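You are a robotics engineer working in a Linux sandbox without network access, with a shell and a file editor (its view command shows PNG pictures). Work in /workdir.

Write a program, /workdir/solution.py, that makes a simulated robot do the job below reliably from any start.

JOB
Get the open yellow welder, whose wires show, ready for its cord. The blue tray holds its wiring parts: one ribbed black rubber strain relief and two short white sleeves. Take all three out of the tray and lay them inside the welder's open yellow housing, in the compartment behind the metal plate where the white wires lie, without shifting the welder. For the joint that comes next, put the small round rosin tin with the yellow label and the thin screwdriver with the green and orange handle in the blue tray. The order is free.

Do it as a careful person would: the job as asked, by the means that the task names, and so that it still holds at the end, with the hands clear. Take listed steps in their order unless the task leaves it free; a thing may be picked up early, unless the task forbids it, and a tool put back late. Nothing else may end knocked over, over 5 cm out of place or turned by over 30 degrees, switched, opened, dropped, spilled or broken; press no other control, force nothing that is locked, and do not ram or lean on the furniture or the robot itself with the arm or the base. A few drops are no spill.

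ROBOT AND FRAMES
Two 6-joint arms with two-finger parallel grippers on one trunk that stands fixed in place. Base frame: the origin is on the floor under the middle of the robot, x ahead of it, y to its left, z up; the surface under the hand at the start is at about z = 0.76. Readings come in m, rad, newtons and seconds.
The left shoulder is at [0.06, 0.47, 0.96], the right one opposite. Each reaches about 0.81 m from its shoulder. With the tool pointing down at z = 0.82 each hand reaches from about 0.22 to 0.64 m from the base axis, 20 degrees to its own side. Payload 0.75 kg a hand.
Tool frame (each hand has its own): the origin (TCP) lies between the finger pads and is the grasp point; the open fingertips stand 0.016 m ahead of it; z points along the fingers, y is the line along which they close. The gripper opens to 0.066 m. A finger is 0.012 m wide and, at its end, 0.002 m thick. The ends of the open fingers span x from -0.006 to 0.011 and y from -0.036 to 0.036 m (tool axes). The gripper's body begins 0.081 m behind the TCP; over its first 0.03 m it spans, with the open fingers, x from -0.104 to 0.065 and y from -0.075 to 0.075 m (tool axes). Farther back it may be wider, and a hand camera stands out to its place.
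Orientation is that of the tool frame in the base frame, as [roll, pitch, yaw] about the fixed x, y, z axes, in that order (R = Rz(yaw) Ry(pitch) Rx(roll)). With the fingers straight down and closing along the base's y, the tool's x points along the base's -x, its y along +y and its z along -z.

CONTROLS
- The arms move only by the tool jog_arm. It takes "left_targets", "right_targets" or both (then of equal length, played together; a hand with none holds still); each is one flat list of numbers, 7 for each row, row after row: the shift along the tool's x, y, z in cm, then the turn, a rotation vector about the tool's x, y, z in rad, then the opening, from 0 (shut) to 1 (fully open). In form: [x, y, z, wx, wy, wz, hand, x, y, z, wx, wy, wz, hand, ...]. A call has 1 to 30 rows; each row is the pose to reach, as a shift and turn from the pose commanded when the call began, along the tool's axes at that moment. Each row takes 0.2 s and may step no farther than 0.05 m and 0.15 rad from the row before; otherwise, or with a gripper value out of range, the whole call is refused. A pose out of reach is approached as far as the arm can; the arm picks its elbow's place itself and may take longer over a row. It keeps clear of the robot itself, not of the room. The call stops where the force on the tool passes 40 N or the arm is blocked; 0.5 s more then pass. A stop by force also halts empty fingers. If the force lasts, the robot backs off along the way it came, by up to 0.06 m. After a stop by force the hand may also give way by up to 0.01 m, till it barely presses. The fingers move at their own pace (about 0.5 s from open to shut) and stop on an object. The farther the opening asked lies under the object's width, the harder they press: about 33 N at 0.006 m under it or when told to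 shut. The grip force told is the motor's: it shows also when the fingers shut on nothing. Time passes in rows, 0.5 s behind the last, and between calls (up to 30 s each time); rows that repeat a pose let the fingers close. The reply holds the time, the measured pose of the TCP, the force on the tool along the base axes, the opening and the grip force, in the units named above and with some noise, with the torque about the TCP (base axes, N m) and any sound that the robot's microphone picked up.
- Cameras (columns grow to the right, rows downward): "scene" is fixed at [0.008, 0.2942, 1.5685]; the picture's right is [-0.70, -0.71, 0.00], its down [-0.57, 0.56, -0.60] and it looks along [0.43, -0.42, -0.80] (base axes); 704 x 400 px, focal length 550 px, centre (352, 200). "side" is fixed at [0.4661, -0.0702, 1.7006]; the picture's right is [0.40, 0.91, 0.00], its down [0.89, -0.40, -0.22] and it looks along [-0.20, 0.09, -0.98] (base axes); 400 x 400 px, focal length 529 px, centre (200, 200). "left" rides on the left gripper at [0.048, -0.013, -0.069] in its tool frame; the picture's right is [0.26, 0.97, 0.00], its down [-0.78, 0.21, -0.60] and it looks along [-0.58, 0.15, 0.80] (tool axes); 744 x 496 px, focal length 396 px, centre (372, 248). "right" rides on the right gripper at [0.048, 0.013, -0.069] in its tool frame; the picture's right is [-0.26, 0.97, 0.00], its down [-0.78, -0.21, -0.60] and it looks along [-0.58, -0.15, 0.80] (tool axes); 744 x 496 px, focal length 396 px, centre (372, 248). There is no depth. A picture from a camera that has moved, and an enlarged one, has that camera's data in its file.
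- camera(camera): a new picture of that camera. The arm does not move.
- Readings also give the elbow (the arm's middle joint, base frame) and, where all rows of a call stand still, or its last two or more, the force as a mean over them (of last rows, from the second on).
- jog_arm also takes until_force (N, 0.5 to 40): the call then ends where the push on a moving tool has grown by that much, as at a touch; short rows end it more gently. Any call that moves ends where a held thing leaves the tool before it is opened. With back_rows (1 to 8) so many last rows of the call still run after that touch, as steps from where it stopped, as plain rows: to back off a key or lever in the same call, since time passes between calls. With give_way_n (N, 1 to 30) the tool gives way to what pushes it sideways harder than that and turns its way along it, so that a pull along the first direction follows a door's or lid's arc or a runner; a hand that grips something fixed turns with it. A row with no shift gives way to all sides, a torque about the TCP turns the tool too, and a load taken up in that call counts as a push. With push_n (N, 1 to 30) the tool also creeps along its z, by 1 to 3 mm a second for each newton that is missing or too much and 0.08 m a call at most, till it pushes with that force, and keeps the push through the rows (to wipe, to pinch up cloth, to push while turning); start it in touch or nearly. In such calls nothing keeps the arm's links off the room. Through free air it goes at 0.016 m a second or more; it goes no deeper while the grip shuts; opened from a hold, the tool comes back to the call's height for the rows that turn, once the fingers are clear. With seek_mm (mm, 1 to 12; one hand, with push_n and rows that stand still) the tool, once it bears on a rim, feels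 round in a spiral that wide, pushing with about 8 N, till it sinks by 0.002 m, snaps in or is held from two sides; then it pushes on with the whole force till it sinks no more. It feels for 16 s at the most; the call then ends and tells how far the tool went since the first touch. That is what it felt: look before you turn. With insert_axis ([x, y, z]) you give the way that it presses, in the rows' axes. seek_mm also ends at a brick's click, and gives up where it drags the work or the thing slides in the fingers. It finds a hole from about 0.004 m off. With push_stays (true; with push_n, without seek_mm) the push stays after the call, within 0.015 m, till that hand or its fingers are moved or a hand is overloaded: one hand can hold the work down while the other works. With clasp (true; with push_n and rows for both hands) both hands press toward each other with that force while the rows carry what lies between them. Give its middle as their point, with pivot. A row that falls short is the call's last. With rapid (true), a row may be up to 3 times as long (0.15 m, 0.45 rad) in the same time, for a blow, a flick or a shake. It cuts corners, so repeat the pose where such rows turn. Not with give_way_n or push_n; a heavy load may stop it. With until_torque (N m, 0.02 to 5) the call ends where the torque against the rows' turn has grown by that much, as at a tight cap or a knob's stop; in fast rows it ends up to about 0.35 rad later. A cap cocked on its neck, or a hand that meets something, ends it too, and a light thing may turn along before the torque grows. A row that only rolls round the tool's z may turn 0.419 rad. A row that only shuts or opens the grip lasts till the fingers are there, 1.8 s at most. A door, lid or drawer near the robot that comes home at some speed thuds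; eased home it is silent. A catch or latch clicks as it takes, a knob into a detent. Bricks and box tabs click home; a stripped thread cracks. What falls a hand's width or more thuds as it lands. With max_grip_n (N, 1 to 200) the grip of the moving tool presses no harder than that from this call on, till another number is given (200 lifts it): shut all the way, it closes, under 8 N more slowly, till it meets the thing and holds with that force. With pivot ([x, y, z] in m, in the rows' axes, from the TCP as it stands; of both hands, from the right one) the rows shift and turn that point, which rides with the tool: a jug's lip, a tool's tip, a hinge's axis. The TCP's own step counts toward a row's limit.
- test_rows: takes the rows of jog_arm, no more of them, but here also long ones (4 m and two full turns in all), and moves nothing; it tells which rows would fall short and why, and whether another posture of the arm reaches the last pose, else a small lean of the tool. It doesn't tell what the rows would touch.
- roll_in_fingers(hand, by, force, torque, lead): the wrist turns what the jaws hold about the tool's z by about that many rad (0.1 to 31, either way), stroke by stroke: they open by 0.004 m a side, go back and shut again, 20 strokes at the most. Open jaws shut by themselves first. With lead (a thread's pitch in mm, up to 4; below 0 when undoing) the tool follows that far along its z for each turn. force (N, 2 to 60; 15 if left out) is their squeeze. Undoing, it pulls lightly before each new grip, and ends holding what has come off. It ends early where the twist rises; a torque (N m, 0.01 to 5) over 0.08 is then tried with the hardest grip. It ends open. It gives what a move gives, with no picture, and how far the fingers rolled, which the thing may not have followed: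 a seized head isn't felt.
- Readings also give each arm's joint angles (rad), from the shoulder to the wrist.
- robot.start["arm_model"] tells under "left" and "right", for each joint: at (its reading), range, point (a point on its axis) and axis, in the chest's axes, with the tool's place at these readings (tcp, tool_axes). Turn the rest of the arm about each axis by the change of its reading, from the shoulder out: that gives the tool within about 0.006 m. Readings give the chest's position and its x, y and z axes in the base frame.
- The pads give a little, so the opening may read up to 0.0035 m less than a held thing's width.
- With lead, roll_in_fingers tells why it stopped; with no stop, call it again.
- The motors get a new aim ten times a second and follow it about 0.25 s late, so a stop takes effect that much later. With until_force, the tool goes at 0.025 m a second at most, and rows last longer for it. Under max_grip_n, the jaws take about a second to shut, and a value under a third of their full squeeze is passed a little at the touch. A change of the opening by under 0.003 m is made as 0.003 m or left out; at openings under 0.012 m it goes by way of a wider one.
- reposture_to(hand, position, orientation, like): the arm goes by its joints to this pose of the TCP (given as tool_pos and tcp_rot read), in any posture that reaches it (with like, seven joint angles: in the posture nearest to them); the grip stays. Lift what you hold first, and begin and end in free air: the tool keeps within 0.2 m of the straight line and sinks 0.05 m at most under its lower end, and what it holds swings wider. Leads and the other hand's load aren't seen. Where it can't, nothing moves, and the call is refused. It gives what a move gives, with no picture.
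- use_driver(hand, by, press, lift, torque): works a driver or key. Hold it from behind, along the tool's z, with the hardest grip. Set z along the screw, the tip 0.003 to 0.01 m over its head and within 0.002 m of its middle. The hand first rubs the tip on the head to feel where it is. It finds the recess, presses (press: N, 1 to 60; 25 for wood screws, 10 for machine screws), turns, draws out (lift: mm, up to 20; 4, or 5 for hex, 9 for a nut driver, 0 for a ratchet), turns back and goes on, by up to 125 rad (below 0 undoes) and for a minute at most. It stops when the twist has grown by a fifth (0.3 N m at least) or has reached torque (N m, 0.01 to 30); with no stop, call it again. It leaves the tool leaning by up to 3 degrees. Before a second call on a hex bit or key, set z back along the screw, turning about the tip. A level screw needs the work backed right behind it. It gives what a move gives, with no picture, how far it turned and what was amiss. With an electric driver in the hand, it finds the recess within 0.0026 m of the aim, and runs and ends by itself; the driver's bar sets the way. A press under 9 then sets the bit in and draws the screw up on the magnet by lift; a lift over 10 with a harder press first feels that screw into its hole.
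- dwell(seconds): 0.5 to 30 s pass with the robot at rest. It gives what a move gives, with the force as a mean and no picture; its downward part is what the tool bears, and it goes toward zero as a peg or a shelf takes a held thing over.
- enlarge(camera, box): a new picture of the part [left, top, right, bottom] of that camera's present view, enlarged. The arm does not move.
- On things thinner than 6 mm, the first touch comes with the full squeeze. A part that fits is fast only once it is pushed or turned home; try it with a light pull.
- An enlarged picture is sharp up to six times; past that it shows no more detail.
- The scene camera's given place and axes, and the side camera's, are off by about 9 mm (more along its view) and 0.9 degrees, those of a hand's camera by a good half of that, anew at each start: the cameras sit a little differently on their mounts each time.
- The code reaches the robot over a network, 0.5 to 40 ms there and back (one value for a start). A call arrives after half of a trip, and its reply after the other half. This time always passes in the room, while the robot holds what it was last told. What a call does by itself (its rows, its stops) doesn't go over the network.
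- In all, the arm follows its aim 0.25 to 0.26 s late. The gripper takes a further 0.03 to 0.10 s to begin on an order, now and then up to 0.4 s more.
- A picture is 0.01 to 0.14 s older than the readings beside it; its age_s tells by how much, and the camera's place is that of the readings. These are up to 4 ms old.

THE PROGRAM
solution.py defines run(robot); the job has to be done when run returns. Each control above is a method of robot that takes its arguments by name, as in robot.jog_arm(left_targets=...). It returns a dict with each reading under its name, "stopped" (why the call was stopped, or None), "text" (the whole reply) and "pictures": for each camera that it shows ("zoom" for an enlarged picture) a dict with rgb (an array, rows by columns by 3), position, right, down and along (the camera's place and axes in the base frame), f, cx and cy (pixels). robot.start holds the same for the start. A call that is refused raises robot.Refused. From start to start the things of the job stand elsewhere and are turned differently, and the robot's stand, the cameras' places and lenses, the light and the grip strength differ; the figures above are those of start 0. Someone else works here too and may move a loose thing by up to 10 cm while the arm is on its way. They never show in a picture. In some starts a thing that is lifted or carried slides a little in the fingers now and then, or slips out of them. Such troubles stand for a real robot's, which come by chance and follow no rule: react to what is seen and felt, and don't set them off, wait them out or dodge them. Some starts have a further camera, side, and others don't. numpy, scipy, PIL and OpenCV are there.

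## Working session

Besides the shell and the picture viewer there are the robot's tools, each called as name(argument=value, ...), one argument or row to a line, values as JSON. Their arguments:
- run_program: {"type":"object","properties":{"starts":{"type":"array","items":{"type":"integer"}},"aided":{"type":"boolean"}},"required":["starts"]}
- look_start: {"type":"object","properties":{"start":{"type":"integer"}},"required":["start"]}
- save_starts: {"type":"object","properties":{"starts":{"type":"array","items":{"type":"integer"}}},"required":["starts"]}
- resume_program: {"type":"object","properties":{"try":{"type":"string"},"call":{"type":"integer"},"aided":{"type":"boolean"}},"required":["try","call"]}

Start 0 reads:
time: 0.0
left_tool_pos: [0.3683, 0.1984, 1.0213]
left_tcp_rot: [3.133, -0.009, 3.14]
left_wrist_force: [0.5, 0.2, -0.7]
left_torque: [-0.02, -0.04, 0.0]
left_finger_gap: 0.0659
left_grasp_force: 0.0
left_joint angles: [0.723, 0.187, 0.0, 1.461, 0.0, 1.508, 0.721]
left_elbow: [0.1461, 0.3952, 1.2441]
right_tool_pos: [0.4155, -0.2161, 0.9963]
right_tcp_rot: [-3.133, -0.012, 3.141]
right_wrist_force: [0.6, 0.5, 0.5]
right_torque: [-0.05, 0.04, 0.02]
right_finger_gap: 0.0659
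right_grasp_force: 0.0
right_joint angles: [0.62, 0.286, 0.0, 1.401, 0.0, 1.47, 0.618]
right_elbow: [0.1749, -0.3881, 1.231]
chest position: [-0.0, 0.0001, 0.96]
chest axes: [[1.0, -0.0002, 0.0], [0.0002, 1.0, 0.0], [0.0, 0.0, 1.0]]
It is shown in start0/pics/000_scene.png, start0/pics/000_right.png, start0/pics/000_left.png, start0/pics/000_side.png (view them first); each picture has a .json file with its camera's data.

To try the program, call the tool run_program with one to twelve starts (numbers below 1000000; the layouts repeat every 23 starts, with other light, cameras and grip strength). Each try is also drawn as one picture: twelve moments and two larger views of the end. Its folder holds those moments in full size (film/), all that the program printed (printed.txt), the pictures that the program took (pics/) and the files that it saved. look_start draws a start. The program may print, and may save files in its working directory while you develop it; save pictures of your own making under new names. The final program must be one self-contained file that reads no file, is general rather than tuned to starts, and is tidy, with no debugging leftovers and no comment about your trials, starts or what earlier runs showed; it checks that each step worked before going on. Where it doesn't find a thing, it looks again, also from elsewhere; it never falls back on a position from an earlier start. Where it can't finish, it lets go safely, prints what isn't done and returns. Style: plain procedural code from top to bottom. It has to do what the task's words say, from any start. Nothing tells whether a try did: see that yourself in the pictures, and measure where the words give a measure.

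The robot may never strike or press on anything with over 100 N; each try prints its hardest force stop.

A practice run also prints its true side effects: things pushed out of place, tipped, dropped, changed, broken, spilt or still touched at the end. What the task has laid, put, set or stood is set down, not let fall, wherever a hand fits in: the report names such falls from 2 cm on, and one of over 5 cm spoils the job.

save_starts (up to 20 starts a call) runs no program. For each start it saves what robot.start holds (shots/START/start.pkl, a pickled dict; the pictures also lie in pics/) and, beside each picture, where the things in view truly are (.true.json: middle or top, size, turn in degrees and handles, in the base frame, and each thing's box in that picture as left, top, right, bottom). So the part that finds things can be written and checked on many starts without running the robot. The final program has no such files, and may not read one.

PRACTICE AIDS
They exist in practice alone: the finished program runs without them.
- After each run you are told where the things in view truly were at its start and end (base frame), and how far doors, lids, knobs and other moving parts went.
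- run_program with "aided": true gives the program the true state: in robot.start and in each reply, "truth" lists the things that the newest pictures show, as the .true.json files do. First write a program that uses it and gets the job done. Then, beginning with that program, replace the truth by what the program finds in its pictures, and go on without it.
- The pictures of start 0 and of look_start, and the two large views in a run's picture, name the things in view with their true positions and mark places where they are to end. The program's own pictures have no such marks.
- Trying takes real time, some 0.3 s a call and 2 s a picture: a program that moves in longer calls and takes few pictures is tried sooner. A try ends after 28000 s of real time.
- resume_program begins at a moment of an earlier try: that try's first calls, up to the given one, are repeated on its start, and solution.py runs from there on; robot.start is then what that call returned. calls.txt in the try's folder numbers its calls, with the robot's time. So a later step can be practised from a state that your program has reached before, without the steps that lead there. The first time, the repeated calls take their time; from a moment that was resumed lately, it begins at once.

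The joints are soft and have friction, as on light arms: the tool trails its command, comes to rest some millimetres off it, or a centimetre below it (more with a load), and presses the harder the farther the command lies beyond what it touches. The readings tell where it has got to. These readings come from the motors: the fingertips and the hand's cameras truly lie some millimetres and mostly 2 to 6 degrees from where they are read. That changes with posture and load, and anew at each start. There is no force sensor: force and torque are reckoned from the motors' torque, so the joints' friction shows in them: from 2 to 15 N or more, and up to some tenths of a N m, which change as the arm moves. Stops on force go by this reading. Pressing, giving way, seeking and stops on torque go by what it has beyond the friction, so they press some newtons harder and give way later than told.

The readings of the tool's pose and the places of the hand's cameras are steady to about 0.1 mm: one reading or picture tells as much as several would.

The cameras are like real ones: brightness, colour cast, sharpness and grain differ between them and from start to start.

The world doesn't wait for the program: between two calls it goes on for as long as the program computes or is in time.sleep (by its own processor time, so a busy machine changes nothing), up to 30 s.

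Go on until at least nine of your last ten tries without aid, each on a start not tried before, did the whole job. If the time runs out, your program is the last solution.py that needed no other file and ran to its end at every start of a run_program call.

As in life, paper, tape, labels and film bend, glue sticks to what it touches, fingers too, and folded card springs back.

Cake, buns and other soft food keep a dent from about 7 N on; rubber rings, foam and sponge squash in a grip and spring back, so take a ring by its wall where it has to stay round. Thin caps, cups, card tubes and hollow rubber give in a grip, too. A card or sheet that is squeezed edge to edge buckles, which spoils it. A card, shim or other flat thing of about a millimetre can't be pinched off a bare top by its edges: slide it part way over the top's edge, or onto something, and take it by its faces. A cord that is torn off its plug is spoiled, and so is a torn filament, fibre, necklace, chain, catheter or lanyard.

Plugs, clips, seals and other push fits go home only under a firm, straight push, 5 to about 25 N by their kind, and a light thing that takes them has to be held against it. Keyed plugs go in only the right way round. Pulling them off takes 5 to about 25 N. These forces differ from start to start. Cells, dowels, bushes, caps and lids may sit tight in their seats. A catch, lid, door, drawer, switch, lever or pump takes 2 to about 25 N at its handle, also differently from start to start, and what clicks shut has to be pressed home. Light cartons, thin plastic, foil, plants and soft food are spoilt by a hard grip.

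```bash
cd /workdir; ls -laR . | head -50; cat start0/pics/*.json; nproc; free -g; python3 -V; pip list 2>/dev/null
```

```text
.:
total 16
drwxr-xr-x  4 agent agent 4096 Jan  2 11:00 .
drwxr-xr-x 22 root  root  4096 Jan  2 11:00 ..
drwxr-xr-x  2 agent agent 4096 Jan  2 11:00 pics
drwxr-xr-x  3 agent agent 4096 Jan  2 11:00 start0

./pics:
total 8
drwxr-xr-x 2 agent agent 4096 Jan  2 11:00 .
drwxr-xr-x 4 agent agent 4096 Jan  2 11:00 ..

./start0:
total 12
drwxr-xr-x 3 agent agent 4096 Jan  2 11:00 .
drwxr-xr-x 4 agent agent 4096 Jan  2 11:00 ..
drwxr-xr-x 2 agent agent 4096 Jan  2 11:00 pics

./start0/pics:
total 1600
drwxr-xr-x 2 agent agent   4096 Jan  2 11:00 .
drwxr-xr-x 3 agent agent   4096 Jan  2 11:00 ..
-rw-r--r-- 1 agent agent    195 Jan  1  1970 000_left.json
-rw-r--r-- 1 agent agent 461851 Jan  1  1970 000_left.png
-rw-r--r-- 1 agent agent    201 Jan  1  1970 000_right.json
-rw-r--r-- 1 agent agent 444910 Jan  1  1970 000_right.png
-rw-r--r-- 1 agent agent    198 Jan  1  1970 000_scene.json
-rw-r--r-- 1 agent agent 466538 Jan  1  1970 000_scene.png
-rw-r--r-- 1 agent agent    198 Jan  1  1970 000_side.json
-rw-r--r-- 1 agent agent 236356 Jan  1  1970 000_side.png
{"position": [0.3218, 0.1852, 1.0901], "right": [-0.253, 0.9674, 0.0108], "down": [0.7821, 0.198, 0.5909], "along": [0.5695, 0.158, -0.8067], "f": 395.7, "cx": 372.0, "cy": 248.0, "age_s": 0.035}{"position": [0.3694, -0.2029, 1.0652], "right": [0.2569, 0.9664, -0.0122], "down": [0.7835, -0.2009, 0.5881], "along": [0.5659, -0.1606, -0.8087], "f": 395.7, "cx": 372.0, "cy": 248.0, "age_s": 0.028}{"position": [0.008, 0.2942, 1.5685], "right": [-0.7001, -0.7141, 0.0], "down": [-0.5736, 0.5624, -0.5955], "along": [0.4252, -0.4169, -0.8033], "f": 549.5, "cx": 352.0, "cy": 200.0, "age_s": 0.046}{"position":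 [0.4661, -0.0702, 1.7006], "right": [0.4047, 0.9144, 0.0], "down": [0.8927, -0.3951, -0.2168], "along": [-0.1982, 0.0877, -0.9762], "f": 529.2, "cx": 200.0, "cy": 200.0, "age_s": 0.041}2
               total        used        free      shared  buff/cache   available
Mem:               3           0           3           0           0           3
Swap:              0           0           0
Python 3.13.15
```

View /workdir/start0/pics/000_scene.png

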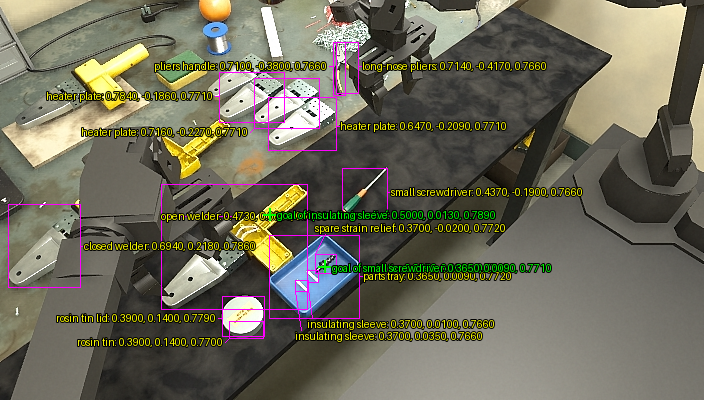

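View /workdir/start0/pics/000_right.png

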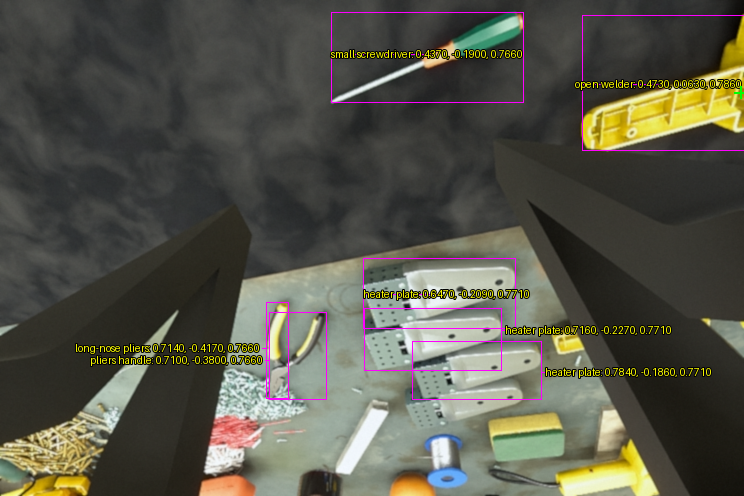

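View /workdir/start0/pics/000_left.png

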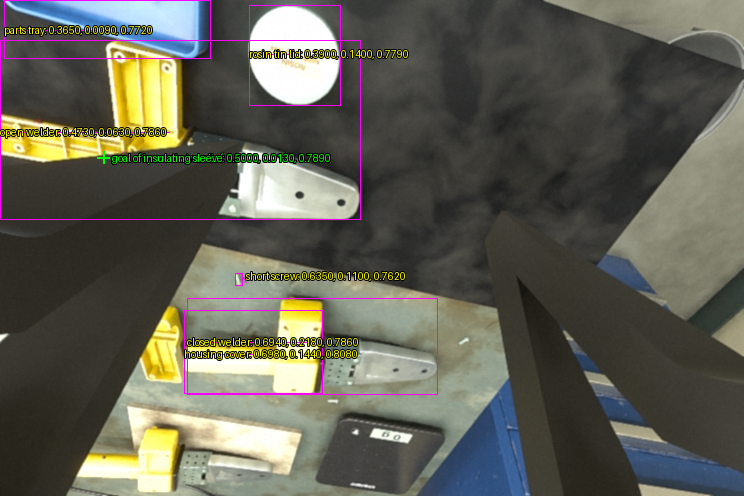

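View /workdir/start0/pics/000_side.png

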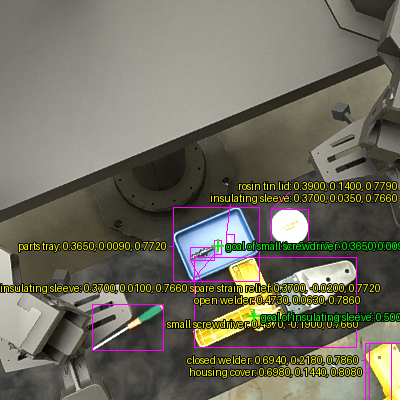

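save_starts(
  starts=[0,1,2,3,4,5,6,7,8,9,10,11,12,13,14,15,16,17,18,19],
)

```text
shots/0: start.pkl, pics/000_scene.true.json, pics/000_right.true.json, pics/000_left.true.json, pics/000_side.true.json
shots/1: start.pkl, pics/000_scene.true.json, pics/000_right.true.json, pics/000_left.true.json, pics/000_side.true.json
shots/2: start.pkl, pics/000_scene.true.json, pics/000_right.true.json, pics/000_left.true.json, pics/000_side.true.json
shots/3: start.pkl, pics/000_scene.true.json, pics/000_right.true.json, pics/000_left.true.json, pics/000_side.true.json
shots/4: start.pkl, pics/000_scene.true.json, pics/000_right.true.json, pics/000_left.true.json, pics/000_side.true.json
shots/5: start.pkl, pics/000_scene.true.json, pics/000_right.true.json, pics/000_left.true.json, pics/000_side.true.json
shots/6: start.pkl, pics/000_scene.true.json, pics/000_right.true.json, pics/000_left.true.json, pics/000_side.true.json
shots/7: start.pkl, pics/000_scene.true.json, pics/000_right.true.json, pics/000_left.true.json, pics/000_side.true.json
shots/8: start.pkl, pics/000_scene.true.json, pics/000_right.true.json, pics/000_left.true.json, pics/000_side.true.json
shots/9: start.pkl, pics/000_scene.true.json, pics/000_right.true.json, pics/000_left.true.json, pics/000_side.true.json
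shots/10: start.pkl, pics/000_scene.true.json, pics/000_right.true.json, pics/000_left.true.json, pics/000_side.true.json
shots/11: start.pkl, pics/000_scene.true.json, pics/000_right.true.json, pics/000_left.true.json, pics/000_side.true.json
shots/12: start.pkl, pics/000_scene.true.json, pics/000_right.true.json, pics/000_left.true.json, pics/000_side.true.json
shots/13: start.pkl, pics/000_scene.true.json, pics/000_right.true.json, pics/000_left.true.json, pics/000_side.true.json
shots/14: start.pkl, pics/000_scene.true.json, pics/000_right.true.json, pics/000_left.true.json, pics/000_side.true.json
shots/15: start.pkl, pics/000_scene.true.json, pics/000_right.true.json, pics/000_left.true.json, pics/000_side.true.json
shots/16: start.pkl, pics/000_scene.true.json, pics/000_right.true.json, pics/000_left.true.json, pics/000_side.true.json
shots/17: start.pkl, pics/000_scene.true.json, pics/000_right.true.json, pics/000_left.true.json, pics/000_side.true.json
shots/18: start.pkl, pics/000_scene.true.json, pics/000_right.true.json, pics/000_left.true.json, pics/000_side.true.json
shots/19: start.pkl, pics/000_scene.true.json, pics/000_right.true.json, pics/000_left.true.json, pics/000_side.true.json
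```

```bash
cd /workdir; ls -R shots | head -40; python3 -c "
import numpy, scipy, cv2, PIL; print(numpy.__version__, scipy.__version__, cv2.__version__, PIL.__version__)"; python3 -c "import matplotlib; print(matplotlib.__version__)"; python3 -c "import sklearn"; python3 -c "import torch"; which gcc g++ cc
```

```text
shots:
0
1
10
11
12
13
14
15
16
17
18
19
2
3
4
5
6
7
8
9

shots/0:
pics
start.pkl

shots/0/pics:
000_left.json
000_left.png
000_left.true.json
000_right.json
000_right.png
000_right.true.json
000_scene.json
000_scene.png
000_scene.true.json
000_side.json
000_side.png
000_side.true.json

2.3.5 1.16.1 4.12.0 12.3.0Traceback (most recent call last):
  File "<string>", line 1, in <module>
    import matplotlib; print(matplotlib.__version__)
    ^^^^^^^^^^^^^^^^^
ModuleNotFoundError: No module named 'matplotlib'
Traceback (most recent call last):
  File "<string>", line 1, in <module>
    import sklearn
ModuleNotFoundError: No module named 'sklearn'
Traceback (most recent call last):
  File "<string>", line 1, in <module>
    import torch
ModuleNotFoundError: No module named 'torch'
which: no gcc in (/usr/local/sbin:/usr/local/bin:/usr/sbin:/usr/bin:/sbin:/bin)
which: no g++ in (/usr/local/sbin:/usr/local/bin:/usr/sbin:/usr/bin:/sbin:/bin)
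which: no cc in (/usr/local/sbin:/usr/local/bin:/usr/sbin:/usr/bin:/sbin:/bin)
```

save_starts(
  starts=[20,21,22,23,24,25,26,27,28,29,30,31,32,33,34,35,36,37,38,39],
)

```text
shots/20: start.pkl, pics/000_scene.true.json, pics/000_right.true.json, pics/000_left.true.json, pics/000_side.true.json
shots/21: start.pkl, pics/000_scene.true.json, pics/000_right.true.json, pics/000_left.true.json, pics/000_side.true.json
shots/22: start.pkl, pics/000_scene.true.json, pics/000_right.true.json, pics/000_left.true.json, pics/000_side.true.json
shots/23: start.pkl, pics/000_scene.true.json, pics/000_right.true.json, pics/000_left.true.json, pics/000_side.true.json
shots/24: start.pkl, pics/000_scene.true.json, pics/000_right.true.json, pics/000_left.true.json, pics/000_side.true.json
shots/25: start.pkl, pics/000_scene.true.json, pics/000_right.true.json, pics/000_left.true.json, pics/000_side.true.json
shots/26: start.pkl, pics/000_scene.true.json, pics/000_right.true.json, pics/000_left.true.json, pics/000_side.true.json
shots/27: start.pkl, pics/000_scene.true.json, pics/000_right.true.json, pics/000_left.true.json, pics/000_side.true.json
shots/28: start.pkl, pics/000_scene.true.json, pics/000_right.true.json, pics/000_left.true.json, pics/000_side.true.json
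shots/29: start.pkl, pics/000_scene.true.json, pics/000_right.true.json, pics/000_left.true.json, pics/000_side.true.json
shots/30: start.pkl, pics/000_scene.true.json, pics/000_right.true.json, pics/000_left.true.json, pics/000_side.true.json
shots/31: start.pkl, pics/000_scene.true.json, pics/000_right.true.json, pics/000_left.true.json, pics/000_side.true.json
shots/32: start.pkl, pics/000_scene.true.json, pics/000_right.true.json, pics/000_left.true.json, pics/000_side.true.json
shots/33: start.pkl, pics/000_scene.true.json, pics/000_right.true.json, pics/000_left.true.json, pics/000_side.true.json
shots/34: start.pkl, pics/000_scene.true.json, pics/000_right.true.json, pics/000_left.true.json, pics/000_side.true.json
shots/35: start.pkl, pics/000_scene.true.json, pics/000_right.true.json, pics/000_left.true.json, pics/000_side.true.json
shots/36: start.pkl, pics/000_scene.true.json, pics/000_right.true.json, pics/000_left.true.json, pics/000_side.true.json
shots/37: start.pkl, pics/000_scene.true.json, pics/000_right.true.json, pics/000_left.true.json, pics/000_side.true.json
shots/38: start.pkl, pics/000_scene.true.json, pics/000_right.true.json, pics/000_left.true.json, pics/000_side.true.json
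shots/39: start.pkl, pics/000_scene.true.json, pics/000_right.true.json, pics/000_left.true.json, pics/000_side.true.json
```

```bash
cd /workdir; cat shots/0/pics/000_scene.true.json; echo; python3 -c "
import pickle
s=pickle.load(open('shots/0/start.pkl','rb'))
for k,v in s.items():
    if k=='pictures':
        for c,p in v.items(): print(c,{a:(b if a!='rgb' else (b.shape,b.dtype)) for a,b in p.items()})
    else: print(k,repr(v))
"
```

```text
{"time_s": 0.0, "things": [{"name": "spare strain relief", "centre": [0.37, -0.02, 0.772], "size": [0.044, 0.014, 0.016], "yaw": -90.0, "tilt": 0, "foot_top_z": [0.764, 0.78], "box": [315, 254, 336, 273]}, {"name": "open welder", "centre": [0.473, 0.063, 0.786], "size": [0.301, 0.121, 0.052], "yaw": -90.0, "tilt": 7, "foot_top_z": [0.742, 0.829], "box": [161, 184, 307, 309]}, {"name": "insulating sleeve", "centre": [0.37, 0.01, 0.766], "size": [0.025, 0.005, 0.005], "yaw": 0.0, "tilt": 0, "foot_top_z": [0.764, 0.769], "box": [307, 270, 318, 282]}, {"name": "insulating sleeve", "centre": [0.37, 0.035, 0.766], "size": [0.025, 0.005, 0.005], "yaw": 0.0, "tilt": 0, "foot_top_z": [0.764, 0.769], "box": [295, 280, 308, 291]}, {"name": "rosin tin", "centre": [0.39, 0.14, 0.77], "size": [0.06, 0.06, 0.02], "yaw": -90.0, "tilt": 0, "foot_top_z": [0.76, 0.78], "box": [229, 321, 263, 338]}, {"name": "parts tray", "centre": [0.365, 0.009, 0.772], "size": [0.13, 0.09, 0.025], "yaw": -90.0, "tilt": 0, "foot_top_z": [0.76, 0.785], "box": [269, 235, 359, 318]}, {"name": "small screwdriver", "centre": [0.437, -0.19, 0.766], "size": [0.139, 0.016, 0.016], "yaw": -82.0, "tilt": 2, "foot_top_z": [0.755, 0.776], "box": [342, 168, 387, 214]}, {"name": "rosin tin lid", "centre": [0.39, 0.14, 0.779], "size": [0.066, 0.065, 0.008], "yaw": -90.0, "tilt":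 0, "foot_top_z": [0.775, 0.783], "box": [222, 296, 264, 336]}, {"name": "heater plate", "centre": [0.647, -0.209, 0.771], "size": [0.144, 0.066, 0.024], "yaw": -92.0, "tilt": 2, "foot_top_z": [0.756, 0.786], "box": [268, 97, 336, 150]}, {"name": "heater plate", "centre": [0.716, -0.227, 0.771], "size": [0.144, 0.066, 0.024], "yaw": -91.0, "tilt": 2, "foot_top_z": [0.756, 0.786], "box": [254, 78, 319, 128]}, {"name": "short screw", "centre": [0.635, 0.11, 0.762], "size": [0.015, 0.006, 0.006], "yaw": 20.0, "tilt": 23, "foot_top_z": [0.758, 0.767]}, {"name": "housing cover", "centre": [0.698, 0.144, 0.808], "size": [0.148, 0.118, 0.026], "yaw": -86.0, "tilt": 7, "foot_top_z": [0.787, 0.83]}, {"name": "long-nose pliers", "centre": [0.714, -0.417, 0.766], "size": [0.185, 0.039, 0.016], "yaw": -35.0, "tilt": 0, "foot_top_z": [0.758, 0.774], "box": [336, 42, 358, 93]}, {"name": "pliers handle", "centre": [0.71, -0.38, 0.766], "moves": "turns", "axis": [0.0, 0.0, -1.0], "pivot": [0.745, -0.425, 0.762], "now": 0.0, "shut_open": [0.0, 28.0], "box": [333, 42, 345, 95]}, {"name": "heater plate", "centre": [0.784, -0.186, 0.771], "size": [0.144, 0.066, 0.024], "yaw": -88.0, "tilt": 2, "foot_top_z": [0.756, 0.786], "box": [219, 72, 284, 122]}, {"name": "closed welder", "centre": [0.694, 0.218, 0.786], "size": [0.301, 0.121, 0.052], "yaw": -86.0, "tilt": 7, "foot_top_z": [0.742, 0.829], "box": [8, 204, 80, 287]}]}
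stopped None
text 'time: 0.0\nleft_tool_pos: [0.3683, 0.1984, 1.0213]\nleft_tcp_rot: [3.133, -0.009, 3.14]\nleft_wrist_force: [0.5, 0.2, -0.7]\nleft_torque: [-0.02, -0.04, 0.0]\nleft_finger_gap: 0.0659\nleft_grasp_force: 0.0\nleft_joint angles: [0.723, 0.187, 0.0, 1.461, 0.0, 1.508, 0.721]\nleft_elbow: [0.1461, 0.3952, 1.2441]\nright_tool_pos: [0.4155, -0.2161, 0.9963]\nright_tcp_rot: [-3.133, -0.012, 3.141]\nright_wrist_force: [0.6, 0.5, 0.5]\nright_torque: [-0.05, 0.04, 0.02]\nright_finger_gap: 0.0659\nright_grasp_force: 0.0\nright_joint angles: [0.62, 0.286, 0.0, 1.401, 0.0, 1.47, 0.618]\nright_elbow: [0.1749, -0.3881, 1.231]\nchest position: [-0.0, 0.0001, 0.96]\nchest axes: [[1.0, -0.0002, 0.0], [0.0002, 1.0, 0.0], [0.0, 0.0, 1.0]]'
time 0.0
left_tool_pos [0.3683, 0.1984, 1.0213]
left_tcp_rot [3.133, -0.009, 3.14]
left_wrist_force [0.5, 0.2, -0.7]
left_torque [-0.02, -0.04, 0.0]
left_finger_gap 0.0659
left_grasp_force 0.0
left_joint angles [0.723, 0.187, 0.0, 1.461, 0.0, 1.508, 0.721]
left_elbow [0.1461, 0.3952, 1.2441]
right_tool_pos [0.4155, -0.2161, 0.9963]
right_tcp_rot [-3.133, -0.012, 3.141]
right_wrist_force [0.6, 0.5, 0.5]
right_torque [-0.05, 0.04, 0.02]
right_finger_gap 0.0659
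right_grasp_force 0.0
right_joint angles [0.62, 0.286, 0.0, 1.401, 0.0, 1.47, 0.618]
right_elbow [0.1749, -0.3881, 1.231]
chest position [-0.0, 0.0001, 0.96]
chest axes [[1.0, -0.0002, 0.0], [0.0002, 1.0, 0.0], [0.0, 0.0, 1.0]]
scene {'position': array([0.008 , 0.2942, 1.5685]), 'right': array([-0.7001, -0.7141,  0.    ]), 'down': array([-0.5736,  0.5624, -0.5955]), 'along': array([ 0.4252, -0.4169, -0.8033]), 'f': 549.5, 'cx': 352.0, 'cy': 200.0, 'age_s': 0.046, 'rgb': ((400, 704, 3), dtype('uint8'))}
right {'position': array([ 0.3694, -0.2029,  1.0652]), 'right': array([ 0.2569,  0.9664, -0.0122]), 'down': array([ 0.7835, -0.2009,  0.5881]), 'along': array([ 0.5659, -0.1606, -0.8087]), 'f': 395.7, 'cx': 372.0, 'cy': 248.0, 'age_s': 0.028, 'rgb': ((496, 744, 3), dtype('uint8'))}
left {'position': array([0.3218, 0.1852, 1.0901]), 'right': array([-0.253 ,  0.9674,  0.0108]), 'down': array([0.7821, 0.198 , 0.5909]), 'along': array([ 0.5695,  0.158 , -0.8067]), 'f': 395.7, 'cx': 372.0, 'cy': 248.0, 'age_s': 0.035, 'rgb': ((496, 744, 3), dtype('uint8'))}
side {'position': array([ 0.4661, -0.0702,  1.7006]), 'right': array([0.4047, 0.9144, 0.    ]), 'down': array([ 0.8927, -0.3951, -0.2168]), 'along': array([-0.1982,  0.0877, -0.9762]), 'f': 529.2, 'cx': 200.0, 'cy': 200.0, 'age_s': 0.041, 'rgb': ((400, 400, 3), dtype('uint8'))}
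arm_model {'left': {'at': [0.72257, 0.1864, 0.0, 1.46032, -0.00052, 1.50814, 0.72065], 'range': [[-3.05433, 3.05433], [-1.81514, 1.22173], [0.0, 0.0], [0.03491, 3.10669], [-3.05433, 3.05433], [-1.8326, 2.19911], [-3.05433, 3.05433]], 'point': [[0.06, 0.47, -0.0481], [0.06, 0.47, 0.0], [0.06, 0.47, 0.0], [0.1456, 0.3945, 0.2838], [0.2952, 0.2626, 0.2686], [0.37, 0.1967, 0.261], [0.369, 0.1976, 0.1563]], 'axis': [[0.0, 0.0, -1.0], [0.6614, 0.7501, 0.0], [0.0, 0.0, 0.0], [0.6614, 0.7501, 0.0], [-0.7479, 0.6595, 0.0758], [0.6614, 0.75, 0.0005], [0.0096, -0.0091, 0.9999]], 'slides': [False, False, False, False, False, False, False], 'tcp': [0.3681, 0.1985, 0.0613], 'tool_axes': [[-1.0, 0.0011, 0.0088], [0.0012, 1.0, 0.0091], [-0.0088, 0.0091, -0.9999]]}, 'right': {'at': [0.61977, 0.28676, 0.0, 1.40098, 0.0007, 1.46939, 0.6182], 'range': [[-3.05433, 3.05433], [-1.81514, 1.22173], [0.0, 0.0], [0.03491, 3.10669], [-3.05433, 3.05433], [-1.8326, 2.19911], [-3.05433, 3.05433]], 'point': [[0.06, -0.47, -0.048], [0.06, -0.47, 0.0], [0.06, -0.47, 0.0], [0.1755, -0.3875, 0.2709], [0.3372, -0.2721, 0.2476], [0.4181, -0.2145, 0.2359], [0.4167, -0.2153, 0.1312]], 'axis': [[0.0, 0.0, 1.0], [-0.5809, 0.814, 0.0], [0.0, 0.0, 0.0], [-0.5809, 0.814, 0.0], [0.8084, 0.5769, -0.1167], [-0.5809, 0.814, 0.0006], [-0.013, -0.0085, -0.9999]], 'slides': [False, False, False, False, False, False, False], 'tcp': [0.4155, -0.2161, 0.0362], 'tool_axes': [[-0.9999, -0.0008, 0.0122], [-0.0009, 1.0, -0.0085], [-0.0122, -0.0085, -0.9999]]}}
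```

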